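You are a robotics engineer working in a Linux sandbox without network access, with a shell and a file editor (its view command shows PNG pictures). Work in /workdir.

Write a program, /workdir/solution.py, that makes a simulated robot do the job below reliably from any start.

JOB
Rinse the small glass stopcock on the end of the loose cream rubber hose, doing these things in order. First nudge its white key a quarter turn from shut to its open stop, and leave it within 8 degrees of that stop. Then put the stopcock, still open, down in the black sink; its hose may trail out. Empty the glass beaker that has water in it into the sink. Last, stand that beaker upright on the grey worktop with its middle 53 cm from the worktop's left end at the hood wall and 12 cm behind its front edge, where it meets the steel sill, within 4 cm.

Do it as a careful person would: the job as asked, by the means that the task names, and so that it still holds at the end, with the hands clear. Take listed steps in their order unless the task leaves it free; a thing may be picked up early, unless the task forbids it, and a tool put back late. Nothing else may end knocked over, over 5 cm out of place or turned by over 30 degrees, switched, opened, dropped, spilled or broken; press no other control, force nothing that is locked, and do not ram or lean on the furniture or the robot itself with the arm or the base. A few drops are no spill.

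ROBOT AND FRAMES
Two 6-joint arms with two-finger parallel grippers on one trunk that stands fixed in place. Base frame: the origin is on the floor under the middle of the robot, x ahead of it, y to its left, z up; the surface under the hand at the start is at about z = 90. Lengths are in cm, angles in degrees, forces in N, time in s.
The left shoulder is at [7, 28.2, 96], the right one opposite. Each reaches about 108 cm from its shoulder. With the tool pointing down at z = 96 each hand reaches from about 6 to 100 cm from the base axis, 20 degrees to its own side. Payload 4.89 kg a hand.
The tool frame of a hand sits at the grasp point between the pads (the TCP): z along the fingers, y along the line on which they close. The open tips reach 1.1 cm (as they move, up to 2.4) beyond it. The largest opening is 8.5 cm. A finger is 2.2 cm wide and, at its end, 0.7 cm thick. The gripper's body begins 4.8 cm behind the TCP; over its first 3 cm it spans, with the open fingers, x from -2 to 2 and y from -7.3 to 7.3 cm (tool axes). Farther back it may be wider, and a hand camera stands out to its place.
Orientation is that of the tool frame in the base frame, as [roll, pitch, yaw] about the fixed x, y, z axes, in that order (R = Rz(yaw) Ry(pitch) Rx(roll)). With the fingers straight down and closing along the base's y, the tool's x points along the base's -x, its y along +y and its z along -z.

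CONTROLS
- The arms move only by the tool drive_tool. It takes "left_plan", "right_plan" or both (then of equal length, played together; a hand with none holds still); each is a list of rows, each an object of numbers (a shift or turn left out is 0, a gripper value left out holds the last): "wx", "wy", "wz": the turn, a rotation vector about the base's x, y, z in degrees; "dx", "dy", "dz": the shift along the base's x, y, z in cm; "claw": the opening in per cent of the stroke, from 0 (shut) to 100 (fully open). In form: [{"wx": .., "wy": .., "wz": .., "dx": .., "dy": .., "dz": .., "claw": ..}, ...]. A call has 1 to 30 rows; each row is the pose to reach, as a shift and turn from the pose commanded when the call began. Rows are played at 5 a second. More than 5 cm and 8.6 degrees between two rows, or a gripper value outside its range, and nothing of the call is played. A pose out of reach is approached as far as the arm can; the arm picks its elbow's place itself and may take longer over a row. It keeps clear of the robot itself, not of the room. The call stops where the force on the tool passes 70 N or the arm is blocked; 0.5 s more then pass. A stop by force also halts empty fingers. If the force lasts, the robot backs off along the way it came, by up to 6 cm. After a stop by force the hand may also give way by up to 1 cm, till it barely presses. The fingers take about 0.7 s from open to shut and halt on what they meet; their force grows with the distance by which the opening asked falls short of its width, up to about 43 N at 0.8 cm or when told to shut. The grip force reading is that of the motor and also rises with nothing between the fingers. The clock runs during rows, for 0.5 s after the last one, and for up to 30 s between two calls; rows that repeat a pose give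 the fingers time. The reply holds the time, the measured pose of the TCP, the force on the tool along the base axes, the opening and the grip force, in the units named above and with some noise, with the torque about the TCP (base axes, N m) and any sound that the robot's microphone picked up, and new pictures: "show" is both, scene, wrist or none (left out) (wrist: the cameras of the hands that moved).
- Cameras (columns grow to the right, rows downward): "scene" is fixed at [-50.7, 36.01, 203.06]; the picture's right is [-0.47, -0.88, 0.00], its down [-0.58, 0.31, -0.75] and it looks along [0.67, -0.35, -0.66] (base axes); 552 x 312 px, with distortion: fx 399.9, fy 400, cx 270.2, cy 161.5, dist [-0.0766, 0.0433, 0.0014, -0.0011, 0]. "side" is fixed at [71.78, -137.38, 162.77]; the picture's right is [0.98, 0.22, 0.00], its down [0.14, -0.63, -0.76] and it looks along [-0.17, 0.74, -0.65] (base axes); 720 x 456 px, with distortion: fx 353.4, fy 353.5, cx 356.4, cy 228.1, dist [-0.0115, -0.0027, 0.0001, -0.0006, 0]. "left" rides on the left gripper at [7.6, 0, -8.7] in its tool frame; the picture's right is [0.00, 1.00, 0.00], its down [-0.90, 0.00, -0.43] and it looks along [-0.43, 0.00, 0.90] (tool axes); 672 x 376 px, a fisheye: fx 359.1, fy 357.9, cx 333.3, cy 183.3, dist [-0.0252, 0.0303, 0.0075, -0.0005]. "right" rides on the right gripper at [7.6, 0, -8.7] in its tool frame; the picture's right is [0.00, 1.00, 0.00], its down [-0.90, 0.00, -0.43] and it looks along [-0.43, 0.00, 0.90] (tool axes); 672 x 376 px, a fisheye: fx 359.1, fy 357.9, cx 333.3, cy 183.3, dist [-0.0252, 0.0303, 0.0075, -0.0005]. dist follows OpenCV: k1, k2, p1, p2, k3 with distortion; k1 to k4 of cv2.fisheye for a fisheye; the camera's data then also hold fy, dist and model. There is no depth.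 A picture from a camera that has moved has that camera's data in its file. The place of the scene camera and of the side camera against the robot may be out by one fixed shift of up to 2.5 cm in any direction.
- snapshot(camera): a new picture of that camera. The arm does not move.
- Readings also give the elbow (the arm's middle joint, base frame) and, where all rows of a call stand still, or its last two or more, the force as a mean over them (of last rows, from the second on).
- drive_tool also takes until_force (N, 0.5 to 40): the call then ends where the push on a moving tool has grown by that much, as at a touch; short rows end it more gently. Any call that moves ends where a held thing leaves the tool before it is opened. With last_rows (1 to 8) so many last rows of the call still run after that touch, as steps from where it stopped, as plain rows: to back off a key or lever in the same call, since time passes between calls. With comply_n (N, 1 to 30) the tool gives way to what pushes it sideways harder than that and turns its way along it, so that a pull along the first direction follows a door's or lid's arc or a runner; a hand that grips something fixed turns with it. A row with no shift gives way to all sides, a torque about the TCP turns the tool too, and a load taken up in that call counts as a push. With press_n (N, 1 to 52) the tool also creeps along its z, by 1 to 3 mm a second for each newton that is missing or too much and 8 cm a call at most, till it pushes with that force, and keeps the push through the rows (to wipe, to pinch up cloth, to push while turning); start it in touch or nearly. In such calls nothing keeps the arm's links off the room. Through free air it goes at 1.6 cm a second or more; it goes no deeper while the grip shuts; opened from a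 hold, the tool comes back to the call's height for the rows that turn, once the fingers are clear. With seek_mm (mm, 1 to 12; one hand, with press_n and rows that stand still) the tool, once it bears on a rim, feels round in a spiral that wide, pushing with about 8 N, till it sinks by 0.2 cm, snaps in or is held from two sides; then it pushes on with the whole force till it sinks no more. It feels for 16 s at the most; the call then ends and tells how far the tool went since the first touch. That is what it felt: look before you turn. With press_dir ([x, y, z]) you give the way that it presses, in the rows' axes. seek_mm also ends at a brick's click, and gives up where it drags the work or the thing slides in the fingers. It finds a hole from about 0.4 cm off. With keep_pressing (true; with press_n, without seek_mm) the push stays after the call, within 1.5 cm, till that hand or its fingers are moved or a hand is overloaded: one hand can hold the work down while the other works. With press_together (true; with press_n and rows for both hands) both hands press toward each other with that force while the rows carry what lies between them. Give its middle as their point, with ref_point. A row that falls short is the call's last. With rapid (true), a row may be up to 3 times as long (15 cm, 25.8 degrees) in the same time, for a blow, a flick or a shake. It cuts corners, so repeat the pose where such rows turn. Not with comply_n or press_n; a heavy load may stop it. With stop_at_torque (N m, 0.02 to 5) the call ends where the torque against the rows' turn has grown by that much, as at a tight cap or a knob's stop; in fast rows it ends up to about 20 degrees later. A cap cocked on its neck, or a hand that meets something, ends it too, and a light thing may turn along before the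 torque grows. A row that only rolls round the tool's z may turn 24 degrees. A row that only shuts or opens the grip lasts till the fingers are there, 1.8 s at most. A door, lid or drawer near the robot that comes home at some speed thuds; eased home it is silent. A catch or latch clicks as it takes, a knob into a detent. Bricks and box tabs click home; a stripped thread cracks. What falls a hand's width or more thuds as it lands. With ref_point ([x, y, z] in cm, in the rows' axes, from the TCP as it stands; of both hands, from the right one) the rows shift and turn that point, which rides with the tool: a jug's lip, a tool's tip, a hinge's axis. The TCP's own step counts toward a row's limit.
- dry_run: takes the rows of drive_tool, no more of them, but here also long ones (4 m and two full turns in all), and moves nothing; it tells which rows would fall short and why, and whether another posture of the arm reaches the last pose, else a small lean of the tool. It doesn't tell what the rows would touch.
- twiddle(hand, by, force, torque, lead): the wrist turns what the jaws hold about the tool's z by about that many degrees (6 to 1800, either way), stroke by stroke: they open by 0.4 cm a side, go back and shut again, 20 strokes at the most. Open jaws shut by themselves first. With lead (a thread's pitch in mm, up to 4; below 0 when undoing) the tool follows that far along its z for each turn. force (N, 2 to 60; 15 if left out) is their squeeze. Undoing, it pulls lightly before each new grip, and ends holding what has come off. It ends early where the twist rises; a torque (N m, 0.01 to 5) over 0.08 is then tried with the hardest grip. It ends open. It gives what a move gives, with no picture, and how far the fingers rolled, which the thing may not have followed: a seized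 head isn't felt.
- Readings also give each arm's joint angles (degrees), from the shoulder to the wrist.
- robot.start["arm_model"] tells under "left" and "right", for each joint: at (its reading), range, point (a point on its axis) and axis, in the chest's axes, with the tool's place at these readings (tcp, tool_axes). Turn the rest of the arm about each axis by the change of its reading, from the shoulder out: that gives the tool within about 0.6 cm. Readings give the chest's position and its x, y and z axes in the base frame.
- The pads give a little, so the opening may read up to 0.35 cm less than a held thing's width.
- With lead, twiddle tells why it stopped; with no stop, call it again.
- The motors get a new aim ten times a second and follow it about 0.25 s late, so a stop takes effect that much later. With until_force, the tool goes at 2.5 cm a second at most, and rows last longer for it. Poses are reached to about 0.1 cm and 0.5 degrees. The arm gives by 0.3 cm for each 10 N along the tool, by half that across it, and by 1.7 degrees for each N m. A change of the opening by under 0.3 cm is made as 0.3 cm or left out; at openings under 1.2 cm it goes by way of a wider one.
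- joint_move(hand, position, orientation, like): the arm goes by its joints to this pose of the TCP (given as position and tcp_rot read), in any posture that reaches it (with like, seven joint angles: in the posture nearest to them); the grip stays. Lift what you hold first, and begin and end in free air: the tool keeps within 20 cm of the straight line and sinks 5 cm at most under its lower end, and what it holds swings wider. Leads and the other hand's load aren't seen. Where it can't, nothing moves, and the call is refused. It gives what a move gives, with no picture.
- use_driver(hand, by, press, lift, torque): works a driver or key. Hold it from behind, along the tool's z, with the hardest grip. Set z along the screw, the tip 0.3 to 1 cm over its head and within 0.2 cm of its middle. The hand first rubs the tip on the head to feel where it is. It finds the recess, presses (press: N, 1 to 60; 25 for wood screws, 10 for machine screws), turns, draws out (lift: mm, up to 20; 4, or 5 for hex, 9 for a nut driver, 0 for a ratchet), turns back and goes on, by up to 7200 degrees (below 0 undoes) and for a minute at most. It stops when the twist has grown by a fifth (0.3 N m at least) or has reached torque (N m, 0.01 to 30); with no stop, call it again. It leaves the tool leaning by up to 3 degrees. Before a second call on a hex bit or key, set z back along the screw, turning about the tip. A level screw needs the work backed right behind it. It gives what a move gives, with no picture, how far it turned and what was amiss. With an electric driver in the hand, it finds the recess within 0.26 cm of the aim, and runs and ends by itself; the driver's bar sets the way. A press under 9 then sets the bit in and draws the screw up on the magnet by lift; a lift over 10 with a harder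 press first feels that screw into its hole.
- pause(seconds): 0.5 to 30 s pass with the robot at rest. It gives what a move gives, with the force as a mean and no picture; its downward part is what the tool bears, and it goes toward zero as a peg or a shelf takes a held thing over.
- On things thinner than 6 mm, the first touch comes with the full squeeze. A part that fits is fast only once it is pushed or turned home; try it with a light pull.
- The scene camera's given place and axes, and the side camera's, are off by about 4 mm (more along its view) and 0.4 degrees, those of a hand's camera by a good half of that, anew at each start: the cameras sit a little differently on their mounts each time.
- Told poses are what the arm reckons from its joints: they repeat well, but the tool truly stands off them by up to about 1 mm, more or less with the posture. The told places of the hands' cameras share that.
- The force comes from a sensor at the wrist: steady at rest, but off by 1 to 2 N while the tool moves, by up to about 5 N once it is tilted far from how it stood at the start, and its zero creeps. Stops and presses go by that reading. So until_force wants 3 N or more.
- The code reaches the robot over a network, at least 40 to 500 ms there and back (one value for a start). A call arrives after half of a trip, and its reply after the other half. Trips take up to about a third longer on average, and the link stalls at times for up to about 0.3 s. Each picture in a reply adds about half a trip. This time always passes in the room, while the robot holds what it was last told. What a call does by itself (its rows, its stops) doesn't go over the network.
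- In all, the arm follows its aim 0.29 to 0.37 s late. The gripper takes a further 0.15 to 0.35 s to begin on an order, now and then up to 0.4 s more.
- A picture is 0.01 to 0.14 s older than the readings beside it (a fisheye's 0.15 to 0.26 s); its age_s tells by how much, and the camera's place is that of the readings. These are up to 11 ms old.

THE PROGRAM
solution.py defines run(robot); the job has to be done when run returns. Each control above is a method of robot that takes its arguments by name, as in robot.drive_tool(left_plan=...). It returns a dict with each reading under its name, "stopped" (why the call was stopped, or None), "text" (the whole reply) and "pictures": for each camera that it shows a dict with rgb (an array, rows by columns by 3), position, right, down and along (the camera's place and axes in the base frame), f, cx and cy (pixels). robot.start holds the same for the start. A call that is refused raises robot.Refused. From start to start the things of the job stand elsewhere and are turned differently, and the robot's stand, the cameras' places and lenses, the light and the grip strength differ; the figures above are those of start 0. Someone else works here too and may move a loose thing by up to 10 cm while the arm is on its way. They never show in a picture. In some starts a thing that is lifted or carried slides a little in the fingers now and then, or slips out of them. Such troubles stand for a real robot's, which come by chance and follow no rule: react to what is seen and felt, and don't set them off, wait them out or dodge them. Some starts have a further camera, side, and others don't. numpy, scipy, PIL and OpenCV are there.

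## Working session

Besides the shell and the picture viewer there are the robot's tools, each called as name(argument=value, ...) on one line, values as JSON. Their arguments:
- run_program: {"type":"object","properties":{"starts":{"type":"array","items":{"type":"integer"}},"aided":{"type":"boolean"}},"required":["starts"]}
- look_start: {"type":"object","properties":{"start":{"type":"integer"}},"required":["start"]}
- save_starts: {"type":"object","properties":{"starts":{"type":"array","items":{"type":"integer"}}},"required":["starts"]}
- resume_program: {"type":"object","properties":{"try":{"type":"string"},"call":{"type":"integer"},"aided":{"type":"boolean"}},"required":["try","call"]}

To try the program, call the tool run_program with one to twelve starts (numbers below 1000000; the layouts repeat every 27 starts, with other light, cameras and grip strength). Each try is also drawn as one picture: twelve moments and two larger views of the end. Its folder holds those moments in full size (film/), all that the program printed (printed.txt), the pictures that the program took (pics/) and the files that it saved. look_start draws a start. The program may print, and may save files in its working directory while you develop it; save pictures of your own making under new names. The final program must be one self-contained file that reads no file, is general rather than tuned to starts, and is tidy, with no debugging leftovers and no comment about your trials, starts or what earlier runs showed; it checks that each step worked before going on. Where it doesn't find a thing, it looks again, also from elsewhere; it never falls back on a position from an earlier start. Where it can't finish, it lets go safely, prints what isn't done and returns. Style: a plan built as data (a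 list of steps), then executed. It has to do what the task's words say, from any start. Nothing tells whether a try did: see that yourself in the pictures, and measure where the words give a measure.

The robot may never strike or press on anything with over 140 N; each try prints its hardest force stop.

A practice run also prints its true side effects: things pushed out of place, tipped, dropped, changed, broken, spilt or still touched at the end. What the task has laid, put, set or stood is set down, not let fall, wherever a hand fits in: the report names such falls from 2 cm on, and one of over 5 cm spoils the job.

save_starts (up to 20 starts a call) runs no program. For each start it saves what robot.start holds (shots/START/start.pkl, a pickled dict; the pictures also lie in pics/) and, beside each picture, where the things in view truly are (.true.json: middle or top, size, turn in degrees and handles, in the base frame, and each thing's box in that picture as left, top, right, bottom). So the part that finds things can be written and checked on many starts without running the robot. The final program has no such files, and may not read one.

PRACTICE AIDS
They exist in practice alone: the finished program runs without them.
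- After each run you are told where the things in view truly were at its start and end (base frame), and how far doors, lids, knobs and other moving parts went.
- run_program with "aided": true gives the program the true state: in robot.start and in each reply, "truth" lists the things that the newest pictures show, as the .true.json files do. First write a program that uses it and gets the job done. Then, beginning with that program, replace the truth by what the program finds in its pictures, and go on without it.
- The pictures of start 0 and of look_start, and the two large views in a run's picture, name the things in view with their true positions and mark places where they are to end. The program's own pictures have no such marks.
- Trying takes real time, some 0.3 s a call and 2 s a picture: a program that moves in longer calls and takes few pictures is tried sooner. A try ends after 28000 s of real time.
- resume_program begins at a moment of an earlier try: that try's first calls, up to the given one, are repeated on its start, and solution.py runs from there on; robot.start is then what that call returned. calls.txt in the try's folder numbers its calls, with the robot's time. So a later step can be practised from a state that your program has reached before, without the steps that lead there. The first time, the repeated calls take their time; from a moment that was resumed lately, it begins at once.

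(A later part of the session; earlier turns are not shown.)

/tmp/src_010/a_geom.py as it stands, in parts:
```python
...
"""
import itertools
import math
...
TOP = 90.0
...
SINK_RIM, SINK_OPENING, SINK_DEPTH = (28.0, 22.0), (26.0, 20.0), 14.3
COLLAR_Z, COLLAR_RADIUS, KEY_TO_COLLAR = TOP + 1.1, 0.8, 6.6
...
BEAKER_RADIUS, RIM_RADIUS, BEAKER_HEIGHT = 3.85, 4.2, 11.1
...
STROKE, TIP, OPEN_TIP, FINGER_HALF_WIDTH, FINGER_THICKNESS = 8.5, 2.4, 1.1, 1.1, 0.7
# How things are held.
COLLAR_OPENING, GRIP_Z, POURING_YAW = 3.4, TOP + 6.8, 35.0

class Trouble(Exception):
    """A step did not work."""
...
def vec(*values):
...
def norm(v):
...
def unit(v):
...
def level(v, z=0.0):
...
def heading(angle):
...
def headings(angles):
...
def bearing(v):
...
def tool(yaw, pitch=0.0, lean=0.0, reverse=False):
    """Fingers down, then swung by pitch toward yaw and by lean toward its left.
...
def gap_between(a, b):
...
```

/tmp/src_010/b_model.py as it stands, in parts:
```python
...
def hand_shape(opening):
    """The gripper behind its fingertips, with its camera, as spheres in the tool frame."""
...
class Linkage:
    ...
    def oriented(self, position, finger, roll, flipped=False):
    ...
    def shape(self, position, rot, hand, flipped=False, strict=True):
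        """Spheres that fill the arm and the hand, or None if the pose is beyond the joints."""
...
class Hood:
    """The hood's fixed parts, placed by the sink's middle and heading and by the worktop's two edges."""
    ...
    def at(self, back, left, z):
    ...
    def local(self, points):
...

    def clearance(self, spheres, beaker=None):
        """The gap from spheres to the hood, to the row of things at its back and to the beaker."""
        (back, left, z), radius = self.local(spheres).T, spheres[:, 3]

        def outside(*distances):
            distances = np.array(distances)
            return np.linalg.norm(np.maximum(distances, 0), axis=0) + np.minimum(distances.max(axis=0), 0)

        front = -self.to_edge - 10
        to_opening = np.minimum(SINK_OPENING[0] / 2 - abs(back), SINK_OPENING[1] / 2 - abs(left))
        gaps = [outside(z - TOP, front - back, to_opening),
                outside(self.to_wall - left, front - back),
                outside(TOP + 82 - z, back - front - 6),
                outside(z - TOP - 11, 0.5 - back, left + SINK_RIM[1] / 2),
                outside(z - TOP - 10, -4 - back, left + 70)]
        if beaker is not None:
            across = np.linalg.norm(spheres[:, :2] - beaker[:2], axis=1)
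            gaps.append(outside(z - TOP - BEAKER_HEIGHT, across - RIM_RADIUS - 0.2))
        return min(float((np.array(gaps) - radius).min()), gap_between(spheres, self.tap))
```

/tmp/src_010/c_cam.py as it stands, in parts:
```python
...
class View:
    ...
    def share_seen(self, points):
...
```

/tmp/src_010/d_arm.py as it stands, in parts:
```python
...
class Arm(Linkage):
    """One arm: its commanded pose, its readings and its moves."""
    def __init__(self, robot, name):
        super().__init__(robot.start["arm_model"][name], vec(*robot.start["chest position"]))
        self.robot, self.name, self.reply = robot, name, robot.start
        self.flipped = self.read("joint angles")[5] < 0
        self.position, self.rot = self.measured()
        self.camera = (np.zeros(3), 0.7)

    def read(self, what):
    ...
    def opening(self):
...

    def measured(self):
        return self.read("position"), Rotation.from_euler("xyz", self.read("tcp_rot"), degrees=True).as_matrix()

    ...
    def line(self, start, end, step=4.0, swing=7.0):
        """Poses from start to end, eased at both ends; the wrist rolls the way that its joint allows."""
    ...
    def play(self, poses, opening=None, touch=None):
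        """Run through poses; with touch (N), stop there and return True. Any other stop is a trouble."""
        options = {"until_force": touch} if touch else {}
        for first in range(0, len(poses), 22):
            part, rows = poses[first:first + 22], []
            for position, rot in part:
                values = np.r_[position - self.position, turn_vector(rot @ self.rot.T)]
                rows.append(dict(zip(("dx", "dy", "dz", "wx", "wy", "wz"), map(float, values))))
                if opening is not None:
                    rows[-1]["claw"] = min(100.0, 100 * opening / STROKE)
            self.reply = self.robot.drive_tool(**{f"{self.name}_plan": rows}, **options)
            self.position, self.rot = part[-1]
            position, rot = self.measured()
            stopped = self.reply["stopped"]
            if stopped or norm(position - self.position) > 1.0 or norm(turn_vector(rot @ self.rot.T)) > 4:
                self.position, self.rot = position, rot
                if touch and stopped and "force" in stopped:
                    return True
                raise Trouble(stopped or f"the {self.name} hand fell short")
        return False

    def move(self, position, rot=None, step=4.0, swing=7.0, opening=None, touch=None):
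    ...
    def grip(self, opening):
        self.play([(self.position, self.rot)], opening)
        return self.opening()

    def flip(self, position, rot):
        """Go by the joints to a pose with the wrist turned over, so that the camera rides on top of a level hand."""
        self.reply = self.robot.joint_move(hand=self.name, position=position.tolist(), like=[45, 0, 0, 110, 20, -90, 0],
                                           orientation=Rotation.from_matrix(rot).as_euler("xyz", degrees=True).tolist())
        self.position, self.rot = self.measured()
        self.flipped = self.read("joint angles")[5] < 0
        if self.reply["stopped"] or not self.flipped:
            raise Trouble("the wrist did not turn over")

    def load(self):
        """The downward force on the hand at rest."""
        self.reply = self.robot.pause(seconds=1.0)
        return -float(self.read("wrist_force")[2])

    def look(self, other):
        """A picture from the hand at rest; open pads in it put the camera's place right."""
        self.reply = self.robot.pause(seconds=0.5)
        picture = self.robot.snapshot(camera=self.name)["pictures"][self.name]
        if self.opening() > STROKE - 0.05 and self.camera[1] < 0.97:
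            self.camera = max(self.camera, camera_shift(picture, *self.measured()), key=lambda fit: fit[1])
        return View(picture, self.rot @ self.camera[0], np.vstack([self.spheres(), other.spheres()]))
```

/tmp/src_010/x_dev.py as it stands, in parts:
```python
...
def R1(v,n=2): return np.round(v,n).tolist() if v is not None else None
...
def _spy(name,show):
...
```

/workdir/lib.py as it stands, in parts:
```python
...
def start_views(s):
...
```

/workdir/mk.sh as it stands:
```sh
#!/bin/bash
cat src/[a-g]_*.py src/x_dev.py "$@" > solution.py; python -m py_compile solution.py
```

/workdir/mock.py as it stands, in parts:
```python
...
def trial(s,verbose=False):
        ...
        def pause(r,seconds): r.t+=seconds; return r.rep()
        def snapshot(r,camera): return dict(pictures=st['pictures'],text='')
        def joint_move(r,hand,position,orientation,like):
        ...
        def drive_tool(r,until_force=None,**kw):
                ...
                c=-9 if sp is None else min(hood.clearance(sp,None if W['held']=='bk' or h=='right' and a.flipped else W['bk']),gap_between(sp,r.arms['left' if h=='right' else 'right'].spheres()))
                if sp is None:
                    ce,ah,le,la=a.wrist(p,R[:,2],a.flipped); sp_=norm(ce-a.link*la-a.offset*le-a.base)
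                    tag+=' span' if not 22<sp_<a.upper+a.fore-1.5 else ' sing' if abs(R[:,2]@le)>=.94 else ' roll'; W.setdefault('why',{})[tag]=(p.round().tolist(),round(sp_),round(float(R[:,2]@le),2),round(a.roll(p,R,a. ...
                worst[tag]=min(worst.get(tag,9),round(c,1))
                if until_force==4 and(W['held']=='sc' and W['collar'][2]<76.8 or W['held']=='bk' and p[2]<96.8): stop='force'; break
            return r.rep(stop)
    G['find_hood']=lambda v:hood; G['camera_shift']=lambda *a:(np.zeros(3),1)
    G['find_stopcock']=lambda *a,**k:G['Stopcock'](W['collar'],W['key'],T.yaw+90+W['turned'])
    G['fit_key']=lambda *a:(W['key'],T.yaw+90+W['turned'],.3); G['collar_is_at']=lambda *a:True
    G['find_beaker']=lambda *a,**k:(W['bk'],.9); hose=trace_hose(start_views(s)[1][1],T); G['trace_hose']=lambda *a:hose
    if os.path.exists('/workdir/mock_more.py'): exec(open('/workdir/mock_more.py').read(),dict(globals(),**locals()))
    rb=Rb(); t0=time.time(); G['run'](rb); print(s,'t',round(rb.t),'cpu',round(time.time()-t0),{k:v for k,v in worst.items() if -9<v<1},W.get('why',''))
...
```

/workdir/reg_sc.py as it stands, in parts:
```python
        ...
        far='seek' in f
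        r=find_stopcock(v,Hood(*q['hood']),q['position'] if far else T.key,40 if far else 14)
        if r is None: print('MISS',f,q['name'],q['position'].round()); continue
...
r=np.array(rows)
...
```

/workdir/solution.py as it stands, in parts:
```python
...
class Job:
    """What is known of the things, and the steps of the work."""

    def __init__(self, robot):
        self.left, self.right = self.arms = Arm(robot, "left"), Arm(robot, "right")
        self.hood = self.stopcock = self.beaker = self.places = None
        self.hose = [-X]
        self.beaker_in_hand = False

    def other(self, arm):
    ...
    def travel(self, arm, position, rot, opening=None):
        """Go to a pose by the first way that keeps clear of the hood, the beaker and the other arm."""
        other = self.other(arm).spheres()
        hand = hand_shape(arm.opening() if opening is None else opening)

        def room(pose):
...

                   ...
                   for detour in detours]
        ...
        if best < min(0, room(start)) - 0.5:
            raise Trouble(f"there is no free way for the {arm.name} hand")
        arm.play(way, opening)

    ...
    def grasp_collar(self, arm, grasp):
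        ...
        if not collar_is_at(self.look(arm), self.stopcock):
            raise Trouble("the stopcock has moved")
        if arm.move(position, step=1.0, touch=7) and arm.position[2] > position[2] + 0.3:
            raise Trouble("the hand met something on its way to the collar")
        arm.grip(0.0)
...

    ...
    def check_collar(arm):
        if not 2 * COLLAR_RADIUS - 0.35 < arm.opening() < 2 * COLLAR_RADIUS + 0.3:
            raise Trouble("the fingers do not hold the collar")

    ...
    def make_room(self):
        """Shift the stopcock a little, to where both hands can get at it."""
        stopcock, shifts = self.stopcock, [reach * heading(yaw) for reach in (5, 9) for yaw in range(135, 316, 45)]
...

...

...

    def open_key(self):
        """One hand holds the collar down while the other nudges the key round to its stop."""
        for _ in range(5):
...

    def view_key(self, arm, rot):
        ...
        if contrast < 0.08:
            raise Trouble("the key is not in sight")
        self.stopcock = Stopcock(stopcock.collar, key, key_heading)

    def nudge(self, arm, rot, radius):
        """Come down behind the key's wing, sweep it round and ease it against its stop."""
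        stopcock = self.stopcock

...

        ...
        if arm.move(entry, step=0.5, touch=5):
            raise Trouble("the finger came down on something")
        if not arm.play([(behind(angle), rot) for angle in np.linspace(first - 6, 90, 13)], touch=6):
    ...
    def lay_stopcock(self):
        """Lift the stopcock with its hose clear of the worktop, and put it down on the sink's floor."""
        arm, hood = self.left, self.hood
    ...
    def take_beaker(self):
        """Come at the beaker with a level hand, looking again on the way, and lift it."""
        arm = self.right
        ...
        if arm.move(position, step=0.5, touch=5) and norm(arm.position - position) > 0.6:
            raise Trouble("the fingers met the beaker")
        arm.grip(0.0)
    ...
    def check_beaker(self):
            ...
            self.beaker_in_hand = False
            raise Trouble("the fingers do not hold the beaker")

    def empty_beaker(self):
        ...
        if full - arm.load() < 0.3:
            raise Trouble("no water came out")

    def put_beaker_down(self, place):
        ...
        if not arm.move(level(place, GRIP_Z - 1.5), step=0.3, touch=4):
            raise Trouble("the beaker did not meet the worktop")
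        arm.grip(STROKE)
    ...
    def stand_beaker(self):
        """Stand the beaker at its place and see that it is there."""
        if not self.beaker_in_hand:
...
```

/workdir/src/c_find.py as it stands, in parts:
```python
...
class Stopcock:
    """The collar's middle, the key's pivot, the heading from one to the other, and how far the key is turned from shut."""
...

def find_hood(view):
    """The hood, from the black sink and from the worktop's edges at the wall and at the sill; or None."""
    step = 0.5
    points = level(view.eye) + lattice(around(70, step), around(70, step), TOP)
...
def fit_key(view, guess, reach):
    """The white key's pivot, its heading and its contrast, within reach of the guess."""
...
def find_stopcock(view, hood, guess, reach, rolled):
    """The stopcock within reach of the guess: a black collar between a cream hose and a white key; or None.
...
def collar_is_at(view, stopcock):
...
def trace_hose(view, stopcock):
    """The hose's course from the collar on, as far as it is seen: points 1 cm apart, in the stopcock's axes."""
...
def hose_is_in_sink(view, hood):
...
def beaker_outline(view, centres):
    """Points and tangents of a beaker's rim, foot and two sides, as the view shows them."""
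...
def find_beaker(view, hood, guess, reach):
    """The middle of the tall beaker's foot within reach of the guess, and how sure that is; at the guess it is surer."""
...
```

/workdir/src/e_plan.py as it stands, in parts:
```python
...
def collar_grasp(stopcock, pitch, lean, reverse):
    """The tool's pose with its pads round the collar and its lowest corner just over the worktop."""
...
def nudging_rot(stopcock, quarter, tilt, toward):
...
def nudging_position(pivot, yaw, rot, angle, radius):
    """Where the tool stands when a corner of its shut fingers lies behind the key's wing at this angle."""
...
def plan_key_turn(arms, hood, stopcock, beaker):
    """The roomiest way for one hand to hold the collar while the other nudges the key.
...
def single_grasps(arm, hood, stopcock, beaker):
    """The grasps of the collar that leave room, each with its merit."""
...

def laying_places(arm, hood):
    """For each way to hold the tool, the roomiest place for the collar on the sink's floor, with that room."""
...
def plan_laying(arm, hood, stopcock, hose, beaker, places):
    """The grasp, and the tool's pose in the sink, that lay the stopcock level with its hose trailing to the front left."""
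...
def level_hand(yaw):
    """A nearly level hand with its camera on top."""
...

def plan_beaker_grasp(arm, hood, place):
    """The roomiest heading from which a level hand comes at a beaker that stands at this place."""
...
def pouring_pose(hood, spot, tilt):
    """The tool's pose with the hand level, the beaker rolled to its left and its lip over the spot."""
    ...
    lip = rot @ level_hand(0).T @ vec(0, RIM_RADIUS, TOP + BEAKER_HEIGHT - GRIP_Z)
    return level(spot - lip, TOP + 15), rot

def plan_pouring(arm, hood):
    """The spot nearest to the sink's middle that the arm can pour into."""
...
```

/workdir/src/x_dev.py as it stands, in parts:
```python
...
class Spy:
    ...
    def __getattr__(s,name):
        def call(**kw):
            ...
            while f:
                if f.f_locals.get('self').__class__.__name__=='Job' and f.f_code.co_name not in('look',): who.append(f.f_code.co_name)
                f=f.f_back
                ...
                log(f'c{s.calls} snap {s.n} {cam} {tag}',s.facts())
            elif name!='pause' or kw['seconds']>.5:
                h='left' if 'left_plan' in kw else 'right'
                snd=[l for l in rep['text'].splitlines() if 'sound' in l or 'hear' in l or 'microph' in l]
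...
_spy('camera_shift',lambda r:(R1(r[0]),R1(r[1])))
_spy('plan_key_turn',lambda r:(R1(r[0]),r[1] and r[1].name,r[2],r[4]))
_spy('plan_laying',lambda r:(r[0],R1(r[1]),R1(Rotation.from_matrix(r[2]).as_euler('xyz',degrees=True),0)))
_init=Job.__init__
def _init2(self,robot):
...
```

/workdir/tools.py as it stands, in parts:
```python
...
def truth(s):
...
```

```bash
cd /workdir; python - <<'E'
def sub(p,a,b,n=1):
    s=open(p).read(); assert a in s,(p,a[:60]); open(p,'w').write(s.replace(a,b,n))
f='src/d_arm.py'
sub(f,'''        self.camera = (np.zeros(3), 0.7)
''','''        self.camera, self.shut = (np.zeros(3), 0.7), False

    def call(self, control, **arguments):
        try:
            return getattr(self.robot, control)(**arguments)
        except self.robot.Refused as refusal:
            raise Trouble(str(refusal)) from refusal
''')
sub(f,'''    def measured(self):''','''    def holds(self):
        return self.shut and self.opening() > 0.5

    def measured(self):''')
sub(f,'''        options = {"until_force": touch} if touch else {}
''','''        options = {"until_force": touch} if touch else {}
        self.shut = self.shut if opening is None else opening == 0
''')
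sub(f,'self.robot.drive_tool(**{','self.call("drive_tool", **{')
sub(f,'''self.robot.joint_move(hand=self.name, position=position.tolist(), like=[45, 0, 0, 110, 20, -90, 0],
                                           orientation''','''self.call("joint_move", hand=self.name, position=position.tolist(), like=[45, 0, 0, 110, 20, -90, 0],
                               orientation''')
sub(f,'self.robot.pause(seconds=1.0)','self.call("pause", seconds=1.0)')
sub(f,'self.robot.pause(seconds=0.5)','self.call("pause", seconds=0.5)')
sub(f,'self.robot.snapshot(camera=self.name)','self.call("snapshot", camera=self.name)')
sub(f,'''        self.play([(self.position, self.rot)], opening)
        return self.opening()
''','''        self.play([(self.position, self.rot)], opening)
''')
f='src/e_plan.py'
sub(f,'''def laying_places(''','''def plan_shift(arms, hood, stopcock, beaker):
    """The left hand's grasp, and a shift that gives both hands room at the stopcock; it rather pulls the hose than pushes it."""
    def merit(shift):
        moved = stopcock.shifted(shift)
        backs = hood.local([moved.key, moved.collar])[:, 0]
        if backs.min() < 3 - hood.to_edge or backs.max() > -8 or norm(level(moved.key - beaker)) < 8:
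            return -np.inf
        return plan_key_turn(arms, hood, moved, beaker)[0] + shift @ (0.08 * stopcock.along - 0.03 * X) - 0.05 * norm(shift)

    def grasps(shift):
        return single_grasps(arms[0], hood, stopcock.shifted(shift), beaker)

    value, shift = max(((merit(shift), shift) for shift in np.multiply.outer((5, 10), headings(range(0, 360, 45))).reshape(-1, 3)),
                       key=lambda entry: entry[0])
    before, after = grasps(np.zeros(3)), grasps(shift)
    common = before.keys() & after.keys()
    if value == -np.inf or not common:
        raise Trouble("there is no room to work on the key")
    return max(common, key=lambda grasp: min(before[grasp], after[grasp])), shift


def laying_places(''')
sub('src/c_find.py','''

def find_hood(view):''','''
    def shifted(self, shift):
        return Stopcock(self.collar + shift, self.key + shift, self.yaw + 90 + self.turned)


def find_hood(view):''')
E
cat > src/f_job.py <<'E'
# ---------------------------------------------------------------- the job

class Job:
    """What is known of the things, and the steps of the work."""

    def __init__(self, robot):
        self.left, self.right = self.arms = Arm(robot, "left"), Arm(robot, "right")
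        self.hood = self.stopcock = self.hose = self.beaker = self.places = None
        self.key_open = self.in_sink = self.beaker_in_hand = self.emptied = self.standing = False
        self.trail = []

    def other(self, arm):
        return self.right if arm is self.left else self.left

    def look(self, arm):
        return arm.look(self.other(arm))

    def travel(self, arm, position, rot, opening=None):
        """Go to a pose by the first way that keeps clear of the hood, the beaker and the other arm."""
        other = self.other(arm).spheres()
        hand = hand_shape(arm.opening() if opening is None else opening)

        def room(pose):
            spheres = arm.shape(*pose, hand, arm.flipped)
            return -9 if spheres is None else min(self.hood.clearance(spheres, self.beaker), gap_between(spheres, other) - 1)

        start, end = (arm.position, arm.rot), (position, rot)
        home, high = unit(level(arm.base - position)), max(arm.position[2], position[2], TOP + 22)
        detours = [[]] + [[(level(position, high + up) + back * home + out * arm.side * Y, rot)]
                          for up, back, out in itertools.product((0, 10, 22), (0, 12), (0, 14))]
        detours = [first + detour for first in ([], [(level(arm.position, high), rot)], [(level(arm.position, high), arm.rot)])
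                   for detour in detours]
        enough, best, way = min(1.5, room(end) - 0.1), -np.inf, None
        for detour in detours:
            stops = [start, *detour, end]
            poses = [pose for a, b in zip(stops, stops[1:]) for pose in arm.line(a, b)]
            least = min(map(room, poses[::-2]))
            if least > best:
                best, way = least, poses
            if best >= enough:
                break
        if best < min(0, room(start)) - 0.5:
            raise Trouble(f"there is no free way for the {arm.name} hand")
        arm.play(way, opening)

    def park(self, arm):
        """Take a hand out of the other's way, to where it sees the beaker."""
        hood = self.hood
        if arm is self.left:
            position, rot = hood.at(-24, -14, TOP + 34), tool(hood.yaw)
        elif arm.flipped:
            position, rot = turned_over_pose(hood)
        else:
            position, rot = hood.at(-28, -88, TOP + 30), tool(hood.yaw, 0, 25)
        if norm(arm.position - position) > 1:
            self.travel(arm, position, rot, 0.0)

    def let_go(self):
        """Set down what a hand holds, where it was taken up, and draw both hands clear."""
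        for arm in sorted(self.arms, key=Arm.holds):
            try:
                if arm.flipped:
                    self.let_go_of_beaker()
                else:
                    self.let_go_of_stopcock(arm)
            except Trouble as trouble:
                print(f"The {arm.name} hand could not draw clear: {trouble}.")

    # ------------------------------------------------------------ looking

    def seek_hood(self):
        for position in ((38, 25, 128), (32, 18, 130), (46, 16, 126), (40, 28, 120)):
            self.left.move(position, tool(0), opening=STROKE)
            self.hood = find_hood(self.look(self.left))
            if self.hood:
                return
        raise Trouble("it is not in sight")

    def seek_stopcock(self):
        """Look over the front of the worktop for the stopcock."""
        viewpoints = [(self.right, -28, -52), (self.right, -20, -64), (self.right, -34, -42),
                      (self.left, -26, -24), (self.left, -18, -34), (self.left, -36, -14), (self.right, -12, -48)]
        self.hose = [-X]
        for arm, back, left in viewpoints:
            if arm is self.left:
                self.park(self.right)
            elif self.hood.local(self.left.position)[1] < left + 25:
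                self.park(self.left)
            position = self.hood.at(back, left, TOP + 33)
            self.travel(arm, position, tool(self.hood.yaw), STROKE)
            if self.spot_stopcock(self.look(arm), position, 40):
                return
        if not (self.key_open and self.check_sink()):
            raise Trouble("it is not in sight")

    def spot_stopcock(self, view, guess, reach):
        self.stopcock = find_stopcock(view, self.hood, guess, reach, rolled=self.key_open)
        if self.stopcock:
            self.hose = max(self.hose, trace_hose(view, self.stopcock), key=len)
        return self.stopcock

    def seek_beaker(self):
        """Look for the beaker between the stopcock's place and the sink."""
        for back, left in ((-22, -16), (-26, -28), (-16, -32), (-20, -44), (-34, -20)):
            if self.hood.local(self.right.position)[1] > left - 30:
                self.park(self.right)
            position = self.hood.at(back, left, TOP + 36)
            self.travel(self.left, position, tool(self.hood.yaw), STROKE)
            if self.spot_beaker(self.look(self.left), position, 24):
                return
        raise Trouble("it is not in sight")

    def spot_beaker(self, view, guess, reach):
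        beaker, certainty = find_beaker(view, self.hood, guess, reach)
        found = certainty > (0.42 if self.emptied else 0.56)
        if found:
            self.beaker = beaker
        return found

    def beaker_stays(self, *views):
        """Whether the beaker stands where it was, as far as the views tell; its place is brought up to date."""
        before = self.beaker
        for view in views:
            if self.spot_beaker(view, before, 12):
                return norm(self.beaker - before) < 2
        if any(view.share_seen(np.vstack([points for points, _ in beaker_outline(view, before)])) > 0.8 for view in views):
            self.beaker = None
        return self.beaker is not None

    def close_look(self, arm, rot):
        """Look straight down at the stopcock, and see that it and the beaker are still where they were."""
        before = self.stopcock
        middle = (before.collar + before.key) / 2
        position = level(middle, TOP + 17) - 2 * level(rot[:, 0])
        self.travel(arm, position, arm.oriented(position, -Z, arm.roll(position, rot)), STROKE)
        view = self.look(arm)
        stopcock = self.spot_stopcock(view, middle, 14)
        if not self.beaker_stays(self.look(self.other(arm)), view):
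            raise Trouble("the beaker has moved")
        if not stopcock or norm(stopcock.key - before.key) > 1.5:
            raise Trouble("the stopcock has moved")

    def check_sink(self):
        self.travel(self.left, self.hood.at(-14, -7, TOP + 22), tool(self.hood.yaw), STROKE)
        view = self.look(self.left)
        self.stopcock = find_stopcock(view, self.hood, self.hood.at(-10, -5, TOP), 24, rolled=False)
        self.in_sink = hose_is_in_sink(view, self.hood) and not self.stopcock
        return self.in_sink

    # ------------------------------------------------------------ the stopcock

    def grasp_collar(self, arm, grasp):
        position, rot = collar_grasp(self.stopcock, *grasp)
        self.travel(arm, position + 5 * Z, rot, COLLAR_OPENING)
        if not collar_is_at(self.look(arm), self.stopcock):
            raise Trouble("the stopcock has moved")
        if arm.move(position, step=1.0, touch=7) and arm.position[2] > position[2] + 0.3:
            raise Trouble("the hand met something on its way to the collar")
        arm.grip(0.0)
        if not 2 * COLLAR_RADIUS - 0.35 < arm.opening() < 2 * COLLAR_RADIUS + 0.3:
            raise Trouble("the fingers do not hold the collar")

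    def carry(self, position, rot, step, touch=None):
        """Move the stopcock in the left hand, and note the way back."""
        self.trail.append((self.left.position, self.left.rot))
        touched = self.left.move(position, rot, step, swing=6, touch=touch)
        if not self.left.holds():
            raise Trouble("the stopcock slipped out")
        return touched

    def let_go_of_stopcock(self, arm):
        if arm is self.left and self.trail:
            while self.trail and (arm.holds() or self.hood.is_at_sink(arm.position)):
                position, rot = self.trail.pop()
                arm.move(position, rot, 2.5 if self.trail else 0.5, swing=6, touch=None if self.trail else 5)
            self.trail = []
            if not arm.holds():
                self.stopcock = None
        if arm.holds():
            arm.grip(COLLAR_OPENING)
        if arm.position[2] < TOP + 15:
            arm.move(level(arm.position, TOP + 16), step=2.0)

    def make_room(self):
        """Shift the stopcock a little, to where both hands can get at it."""
        arm = self.left
        grasp, shift = plan_shift(self.arms, self.hood, self.stopcock, self.beaker)
        self.park(self.right)
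        self.close_look(arm, collar_grasp(self.stopcock, *grasp)[1])
        self.grasp_collar(arm, grasp)
        self.carry(arm.position + shift + 0.4 * Z, arm.rot, 1.0)
        self.carry(arm.position - 0.4 * Z, arm.rot, 0.2, touch=5)
        self.stopcock, self.trail = self.stopcock.shifted(shift), []
        self.let_go_of_stopcock(arm)

    def open_key(self):
        """One hand holds the collar down while the other nudges the key round to its stop."""
        room, holder, grasp, nudger, stance = plan_key_turn(self.arms, self.hood, self.stopcock, self.beaker)
        if room < 0.8:
            return self.make_room()
        self.park(nudger)
        self.close_look(holder, collar_grasp(self.stopcock, *grasp)[1])
        self.grasp_collar(holder, grasp)
        rot = nudging_rot(self.stopcock, *stance)
        self.view_key(nudger, rot)
        for radius, beyond in ((1.0, 0.45), (0.9, 0.6), (0.8, 0.7)):
            if self.stopcock.turned < 86:
                self.nudge(nudger, rot, radius, beyond)
                self.view_key(nudger, rot)
        self.key_open = self.stopcock.turned > 84
        self.park(nudger)
        self.let_go_of_stopcock(holder)

    def view_key(self, arm, rot):
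        stopcock = self.stopcock
        self.travel(arm, nudging_position(stopcock.key, stopcock.yaw, rot, 0, 0.7) + 5 * Z - 1.5 * level(rot[:, 0]), rot, 0.0)
        key, key_heading, contrast = fit_key(self.look(arm), stopcock.key, 1.0)
        if contrast < 0.08:
            raise Trouble("the key is not in sight")
        self.stopcock = Stopcock(stopcock.collar, key, key_heading)

    def nudge(self, arm, rot, radius, beyond):
        """Come down behind the key's wing, sweep it round and ease it against its stop."""
        stopcock = self.stopcock

        def behind(angle):
            return nudging_position(stopcock.key, stopcock.yaw, rot, angle, 0.7 + (radius - 0.7) * (max(angle, 0) / 90) ** 2)

        first = min(max(stopcock.turned, 0), 70)
        entry = behind(first) + 0.6 * heading(stopcock.yaw + first)
        arm.move(entry + 2 * Z, step=2.0)
        if arm.move(entry, step=0.5, touch=5):
            raise Trouble("the finger came down on something")
        if not arm.play([(behind(angle), rot) for angle in np.linspace(first - 6, 90, 13)], touch=6):
            arm.move(arm.position + beyond * heading(stopcock.yaw - 90), step=0.06, touch=4.5)
        arm.move(arm.position + (beyond + 0.2) * heading(stopcock.yaw + 90))
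        arm.move(arm.position + 3 * Z)

    def lay_stopcock(self):
        """Lift the stopcock with its hose clear of the worktop, and put it down on the sink's floor."""
        arm, hood = self.left, self.hood
        self.places = self.places or laying_places(arm, hood)
        grasp, position, rot = plan_laying(arm, hood, self.stopcock, self.hose, self.beaker, self.places)
        self.park(self.right)
        self.close_look(arm, collar_grasp(self.stopcock, *grasp)[1])
        self.key_open = self.stopcock.turned > 82
        if not self.key_open:
            raise Trouble("its key is not at the stop")
        self.grasp_collar(arm, grasp)
        height = next((z for z in range(44, 16, -2) if arm.shape(level(arm.position, TOP + z + 2), arm.rot, hand_shape(0)) is not None), 16)
        front, roll = hood.at(-31, -36, TOP + 43), arm.roll(position, rot)
        mouth = [level(position, TOP + 10) - 7 * hood.axes[:, 0], level(position, TOP + 2) - 2 * hood.axes[:, 0]]
        self.carry(arm.position + 4 * Z, arm.rot, 1.0)
        self.carry(level(arm.position, TOP + height), arm.rot, 2.5)
        self.carry(front, arm.oriented(front, arm.rot[:, 2], arm.roll(arm.position, arm.rot)), 3.0)
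        for place in (front, hood.at(-30, -5, TOP + 43), hood.at(-22, -2, TOP + 28), *mouth):
            self.carry(place, arm.oriented(place, rot[:, 2], roll), 3.0)
        touched = self.carry(position + 3 * Z, rot, 2.0, touch=8) or self.carry(position - 1.5 * Z, rot, 0.3, touch=4)
        if not touched or arm.position[2] > position[2] + 4:
            self.places = [place for place in self.places if place[2] is not rot]
            raise Trouble("it did not come to rest on the sink's floor")
        arm.grip(COLLAR_OPENING)
        arm.move(arm.position + 2 * Z, step=1.0)
        for place in mouth[::-1]:
            arm.move(place, arm.oriented(place, rot[:, 2], roll), step=2.5)
        self.trail = []
        if not self.check_sink():
            raise Trouble("it did not stay there")

    # ------------------------------------------------------------ the beaker

    def take_beaker(self):
        """Come at the beaker with a level hand, looking again on the way, and lift it."""
        arm = self.right
        self.park(self.left)
        if not arm.flipped:
            self.park(arm)
            arm.flip(*turned_over_pose(self.hood))
        if not self.beaker_stays(self.look(self.left)):
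            raise Trouble("the beaker has moved")
        yaw = plan_beaker_grasp(arm, self.hood, self.beaker)
        for back, up in ((15, 9), (10, 1), (6.5, 0)):
            self.travel(arm, level(self.beaker, GRIP_Z + up) - back * heading(yaw), level_hand(yaw), STROKE)
            if not self.beaker_stays(self.look(arm)):
                raise Trouble("the beaker has moved")
        position = level(self.beaker, GRIP_Z)
        arm.move(position - 6 * heading(yaw))
        if arm.move(position, step=0.5, touch=5) and norm(arm.position - position) > 0.6:
            raise Trouble("the fingers met the beaker")
        arm.grip(0.0)
        self.check_beaker()
        arm.move(arm.position + 1.5 * Z, step=0.5)
        self.check_beaker()
        arm.move(level(arm.position, CARRYING_Z), step=1.5)
        self.check_beaker()

    def check_beaker(self):
        self.beaker_in_hand = abs(self.right.opening() - 2 * BEAKER_RADIUS - 0.15) < 0.55
        if not self.beaker_in_hand:
            raise Trouble("the fingers do not hold the beaker")

    def empty_beaker(self):
        """Tip the beaker over the sink, well past level, and feel that it has become lighter."""
        arm = self.right
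        spot = plan_pouring(arm, self.hood)
        self.take_beaker()
        arm.move(*pouring_pose(self.hood, spot, 0), step=2.0, swing=4)
        self.check_beaker()
        full = arm.load(1.0)
        arm.play([pouring_pose(self.hood, spot, tilt) for tilt in (*range(4, 40, 4), *range(40, 100, 2), *range(100, 128, 3))])
        arm.load(3.0)
        arm.play([pouring_pose(self.hood, spot, tilt) for tilt in range(125, -1, -5)])
        self.check_beaker()
        self.emptied = full - arm.load(1.0) > 0.3
        if not self.emptied:
            raise Trouble("no water came out")

    def put_beaker_down(self, place):
        arm = self.right
        arm.move(level(place, CARRYING_Z), level_hand(plan_beaker_grasp(arm, self.hood, place)), step=2.0, swing=4)
        self.check_beaker()
        if not arm.move(level(place, GRIP_Z - 1.5), step=0.3, touch=4):
            raise Trouble("the beaker did not meet the worktop")
        self.beaker = level(place, TOP)
        self.leave_beaker()

    def leave_beaker(self):
        arm, ahead = self.right, unit(level(self.right.rot[:, 2]))
        arm.grip(STROKE)
        self.beaker_in_hand = False
        arm.move(arm.position - 9 * ahead, step=1.0)
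        arm.move(level(arm.position - 4 * ahead, GRIP_Z + 9))

    def let_go_of_beaker(self):
        arm = self.right
        if self.beaker_in_hand and arm.holds():
            arm.move(level(arm.position, CARRYING_Z), level_hand(bearing(arm.rot[:, 2])), step=1.5, swing=4)
            self.put_beaker_down(self.beaker)
        elif self.beaker_in_hand or arm.position[2] < GRIP_Z + 8.5:
            self.leave_beaker()

    def stand_beaker(self):
        """Stand the beaker at its place and see that it is there."""
        goal = self.hood.goal
        if not self.beaker_in_hand:
            self.take_beaker()
        self.put_beaker_down(goal)
        self.beaker_stays(self.look(self.right), self.look(self.left))
        self.standing = self.beaker is not None and norm(self.beaker - goal) < 2
        self.right.move(self.right.position + 12 * Z)


E
cat > src/g_run.py <<'E'
Step = collections.namedtuple("Step", "name action is_done")

PLAN = [
    Step("find the sink", Job.seek_hood, lambda job: job.hood),
    Step("find the stopcock", Job.seek_stopcock, lambda job: job.stopcock or job.in_sink),
    Step("find the beaker", Job.seek_beaker, lambda job: job.beaker is not None),
    Step("nudge the key to its open stop", Job.open_key, lambda job: job.key_open),
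    Step("put the stopcock down in the sink", Job.lay_stopcock, lambda job: job.in_sink),
    Step("empty the beaker into the sink", Job.empty_beaker, lambda job: job.emptied),
    Step("stand the beaker at its place", Job.stand_beaker, lambda job: job.standing),
]
ATTEMPTS = 7


def run(robot):
    """Work on the first step that is not done, until all are done or one has used up its attempts."""
    job, attempts = Job(robot), collections.Counter()
    while True:
        steps = [step for step in PLAN if not step.is_done(job)]
        if not steps or attempts[steps[0].name] == ATTEMPTS:
            break
        attempts[steps[0].name] += 1
        try:
            steps[0].action(job)
        except Trouble as trouble:
            print(f"Could not yet {steps[0].name}: {trouble}.")
            job.let_go()
    job.let_go()
    print("Not done: " + "; ".join(step.name for step in steps) + "." if steps else "Done.")
E
python - <<'E'
def sub(p,a,b,n=1):
    s=open(p).read(); assert a in s,(p,a[:60]); open(p,'w').write(s.replace(a,b,n))
sub('src/a_geom.py','import itertools','import collections\nimport itertools')
sub('src/a_geom.py','COLLAR_OPENING, GRIP_Z, POURING_YAW = 3.4, TOP + 6.8, 35.0','COLLAR_OPENING, GRIP_Z, CARRYING_Z, POURING_YAW = 3.4, TOP + 6.8, TOP + 15.0, 35.0')
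sub('src/e_plan.py','level(spot - lip, TOP + 15)','level(spot - lip, CARRYING_Z)')
sub('src/e_plan.py','def plan_beaker_grasp(','''def turned_over_pose(hood):
    """Where the right hand turns its wrist over and waits."""
    return hood.at(-18, -68, TOP + 28), level_hand(hood.yaw + 10)


def plan_beaker_grasp(''')
sub('src/b_model.py','    def clearance(','''    def is_at_sink(self, point):
        return bool((abs(self.local(point)[:2]) < SINK_RIM).all())

    def clearance(''')
sub('src/d_arm.py','def load(self):','def load(self, seconds):')
sub('src/d_arm.py','seconds=1.0','seconds=seconds')
sub('src/x_dev.py',"_spy('plan_key_turn',lambda r:(R1(r[0]),r[1] and r[1].name,r[2],r[4]))","_spy('plan_key_turn',lambda r:(R1(r[0]),r[1] and r[1].name,r[2],r[4]))\n_spy('plan_shift',lambda r:(r[0],R1(r[1])))\n_spy('hose_is_in_sink',bool)")
sub('src/x_dev.py',"if f.f_locals.get('self').__class__.__name__=='Job' and f.f_code.co_name not in('look',)","if f.f_locals.get('self').__class__.__name__=='Job' and f.f_code.co_name not in('look','carry')")
sub('src/x_dev.py',"""            elif name!='pause' or kw['seconds']>.5:""","""                s.n+=0
            elif name!='pause' or kw['seconds']>.5:""")
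sub('mock.py',"G['find_stopcock']=lambda *a,**k:G['Stopcock'](W['collar'],W['key'],T.yaw+90+W['turned'])","G['find_stopcock']=lambda *a,**k:G['Stopcock'](W['collar'],W['key'],T.yaw+90+W['turned']) if W['collar'][2]>85 else None; G['hose_is_in_sink']=lambda *a:W['collar'][2]<85")
sub('reg_sc.py',"40 if far else 14)","40 if far else 14,False)")
E
./mk.sh; timeout 550 python mock.py 2>&1 | grep -v '^Done' | cut -c1-200
```

```text
0 t 197 cpu 9 {} 
1 t 168 cpu 4 {} 
2 t 185 cpu 4 {} 
3 t 176 cpu 4 {} 
4 t 179 cpu 4 {} 
5 t 173 cpu 4 {} 
6 t 175 cpu 4 {} 
7 t 181 cpu 4 {} 
8 t 168 cpu 4 {} {'lay_stopcock.carry span': ([42.0, -3.0, 133.0], 80, 0.23, 110)}
9 t 163 cpu 4 {} 
10 t 185 cpu 4 {} 
11 t 166 cpu 4 {} 
12 t 165 cpu 4 {} 
13 t 167 cpu 4 {} 
14 t 171 cpu 4 {} 
15 t 174 cpu 4 {} {'lay_stopcock.carry span': ([58.0, -21.0, 107.0], 80, -0.15, -151)}
16 t 169 cpu 4 {} 
17 t 187 cpu 4 {} 
18 t 169 cpu 4 {} 
19 t 171 cpu 4 {} {'lay_stopcock.carry span': ([42.0, -3.0, 133.0], 80, 0.3, -166)}
20 t 175 cpu 4 {} 
21 t 186 cpu 4 {} 
22 t 187 cpu 5 {} {'lay_stopcock.carry span': ([42.0, -3.0, 133.0], 80, 0.3, -166)}
23 t 179 cpu 4 {} 
24 t 174 cpu 4 {} {'lay_stopcock.carry span': ([42.0, -3.0, 133.0], 80, 0.3, -166)}
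25 t 177 cpu 4 {} 
26 t 178 cpu 4 {} 
```

```bash
cd /workdir; python - <<'E'
def sub(p,a,b,n=1):
    s=open(p).read(); assert a in s,(p,a[:60]); open(p,'w').write(s.replace(a,b,n))
sub('src/f_job.py','''        self.travel(self.left, self.hood.at(-14, -7, TOP + 22), tool(self.hood.yaw), STROKE)
        view = self.look(self.left)
        self.stopcock = find_stopcock(view, self.hood, self.hood.at(-10, -5, TOP), 24, rolled=False)
        self.in_sink = hose_is_in_sink(view, self.hood) and not self.stopcock
        return self.in_sink
''','''        """See that the hose runs down into the sink and that the stopcock does not lie beside it."""
        for back, left, up in ((-14, -7, 22), (-8, -8, 18)):
            self.travel(self.left, self.hood.at(back, left, TOP + up), tool(self.hood.yaw), STROKE)
            view = self.look(self.left)
            self.stopcock = find_stopcock(view, self.hood, self.hood.at(-10, -5, TOP), 24, rolled=False)
            self.in_sink = hose_is_in_sink(view, self.hood) and not self.stopcock
            if self.in_sink or self.stopcock:
                break
        return self.in_sink
''')
sub('src/x_dev.py',"                s.n+=0\n","")
from lib import *
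t=truth(0); hood=Hood(vec(68,38,0),0,32.7,14.7); arms,_=start_views(0)
for p in((-14,-7,22),(-8,-8,18),(-36,-14,33),(-34,-20,36)): print(hood.clearance(arms[0].shape(hood.at(p[0],p[1],TOP+p[2]),tool(0),hand_shape(8.5))))
E
./mk.sh; python mock.py 0
```

```text
3.520681670552424
4.2643058827606275
8.551338601132697
12.511361437553965
Done.
0 t 197 cpu 8 {} 
```

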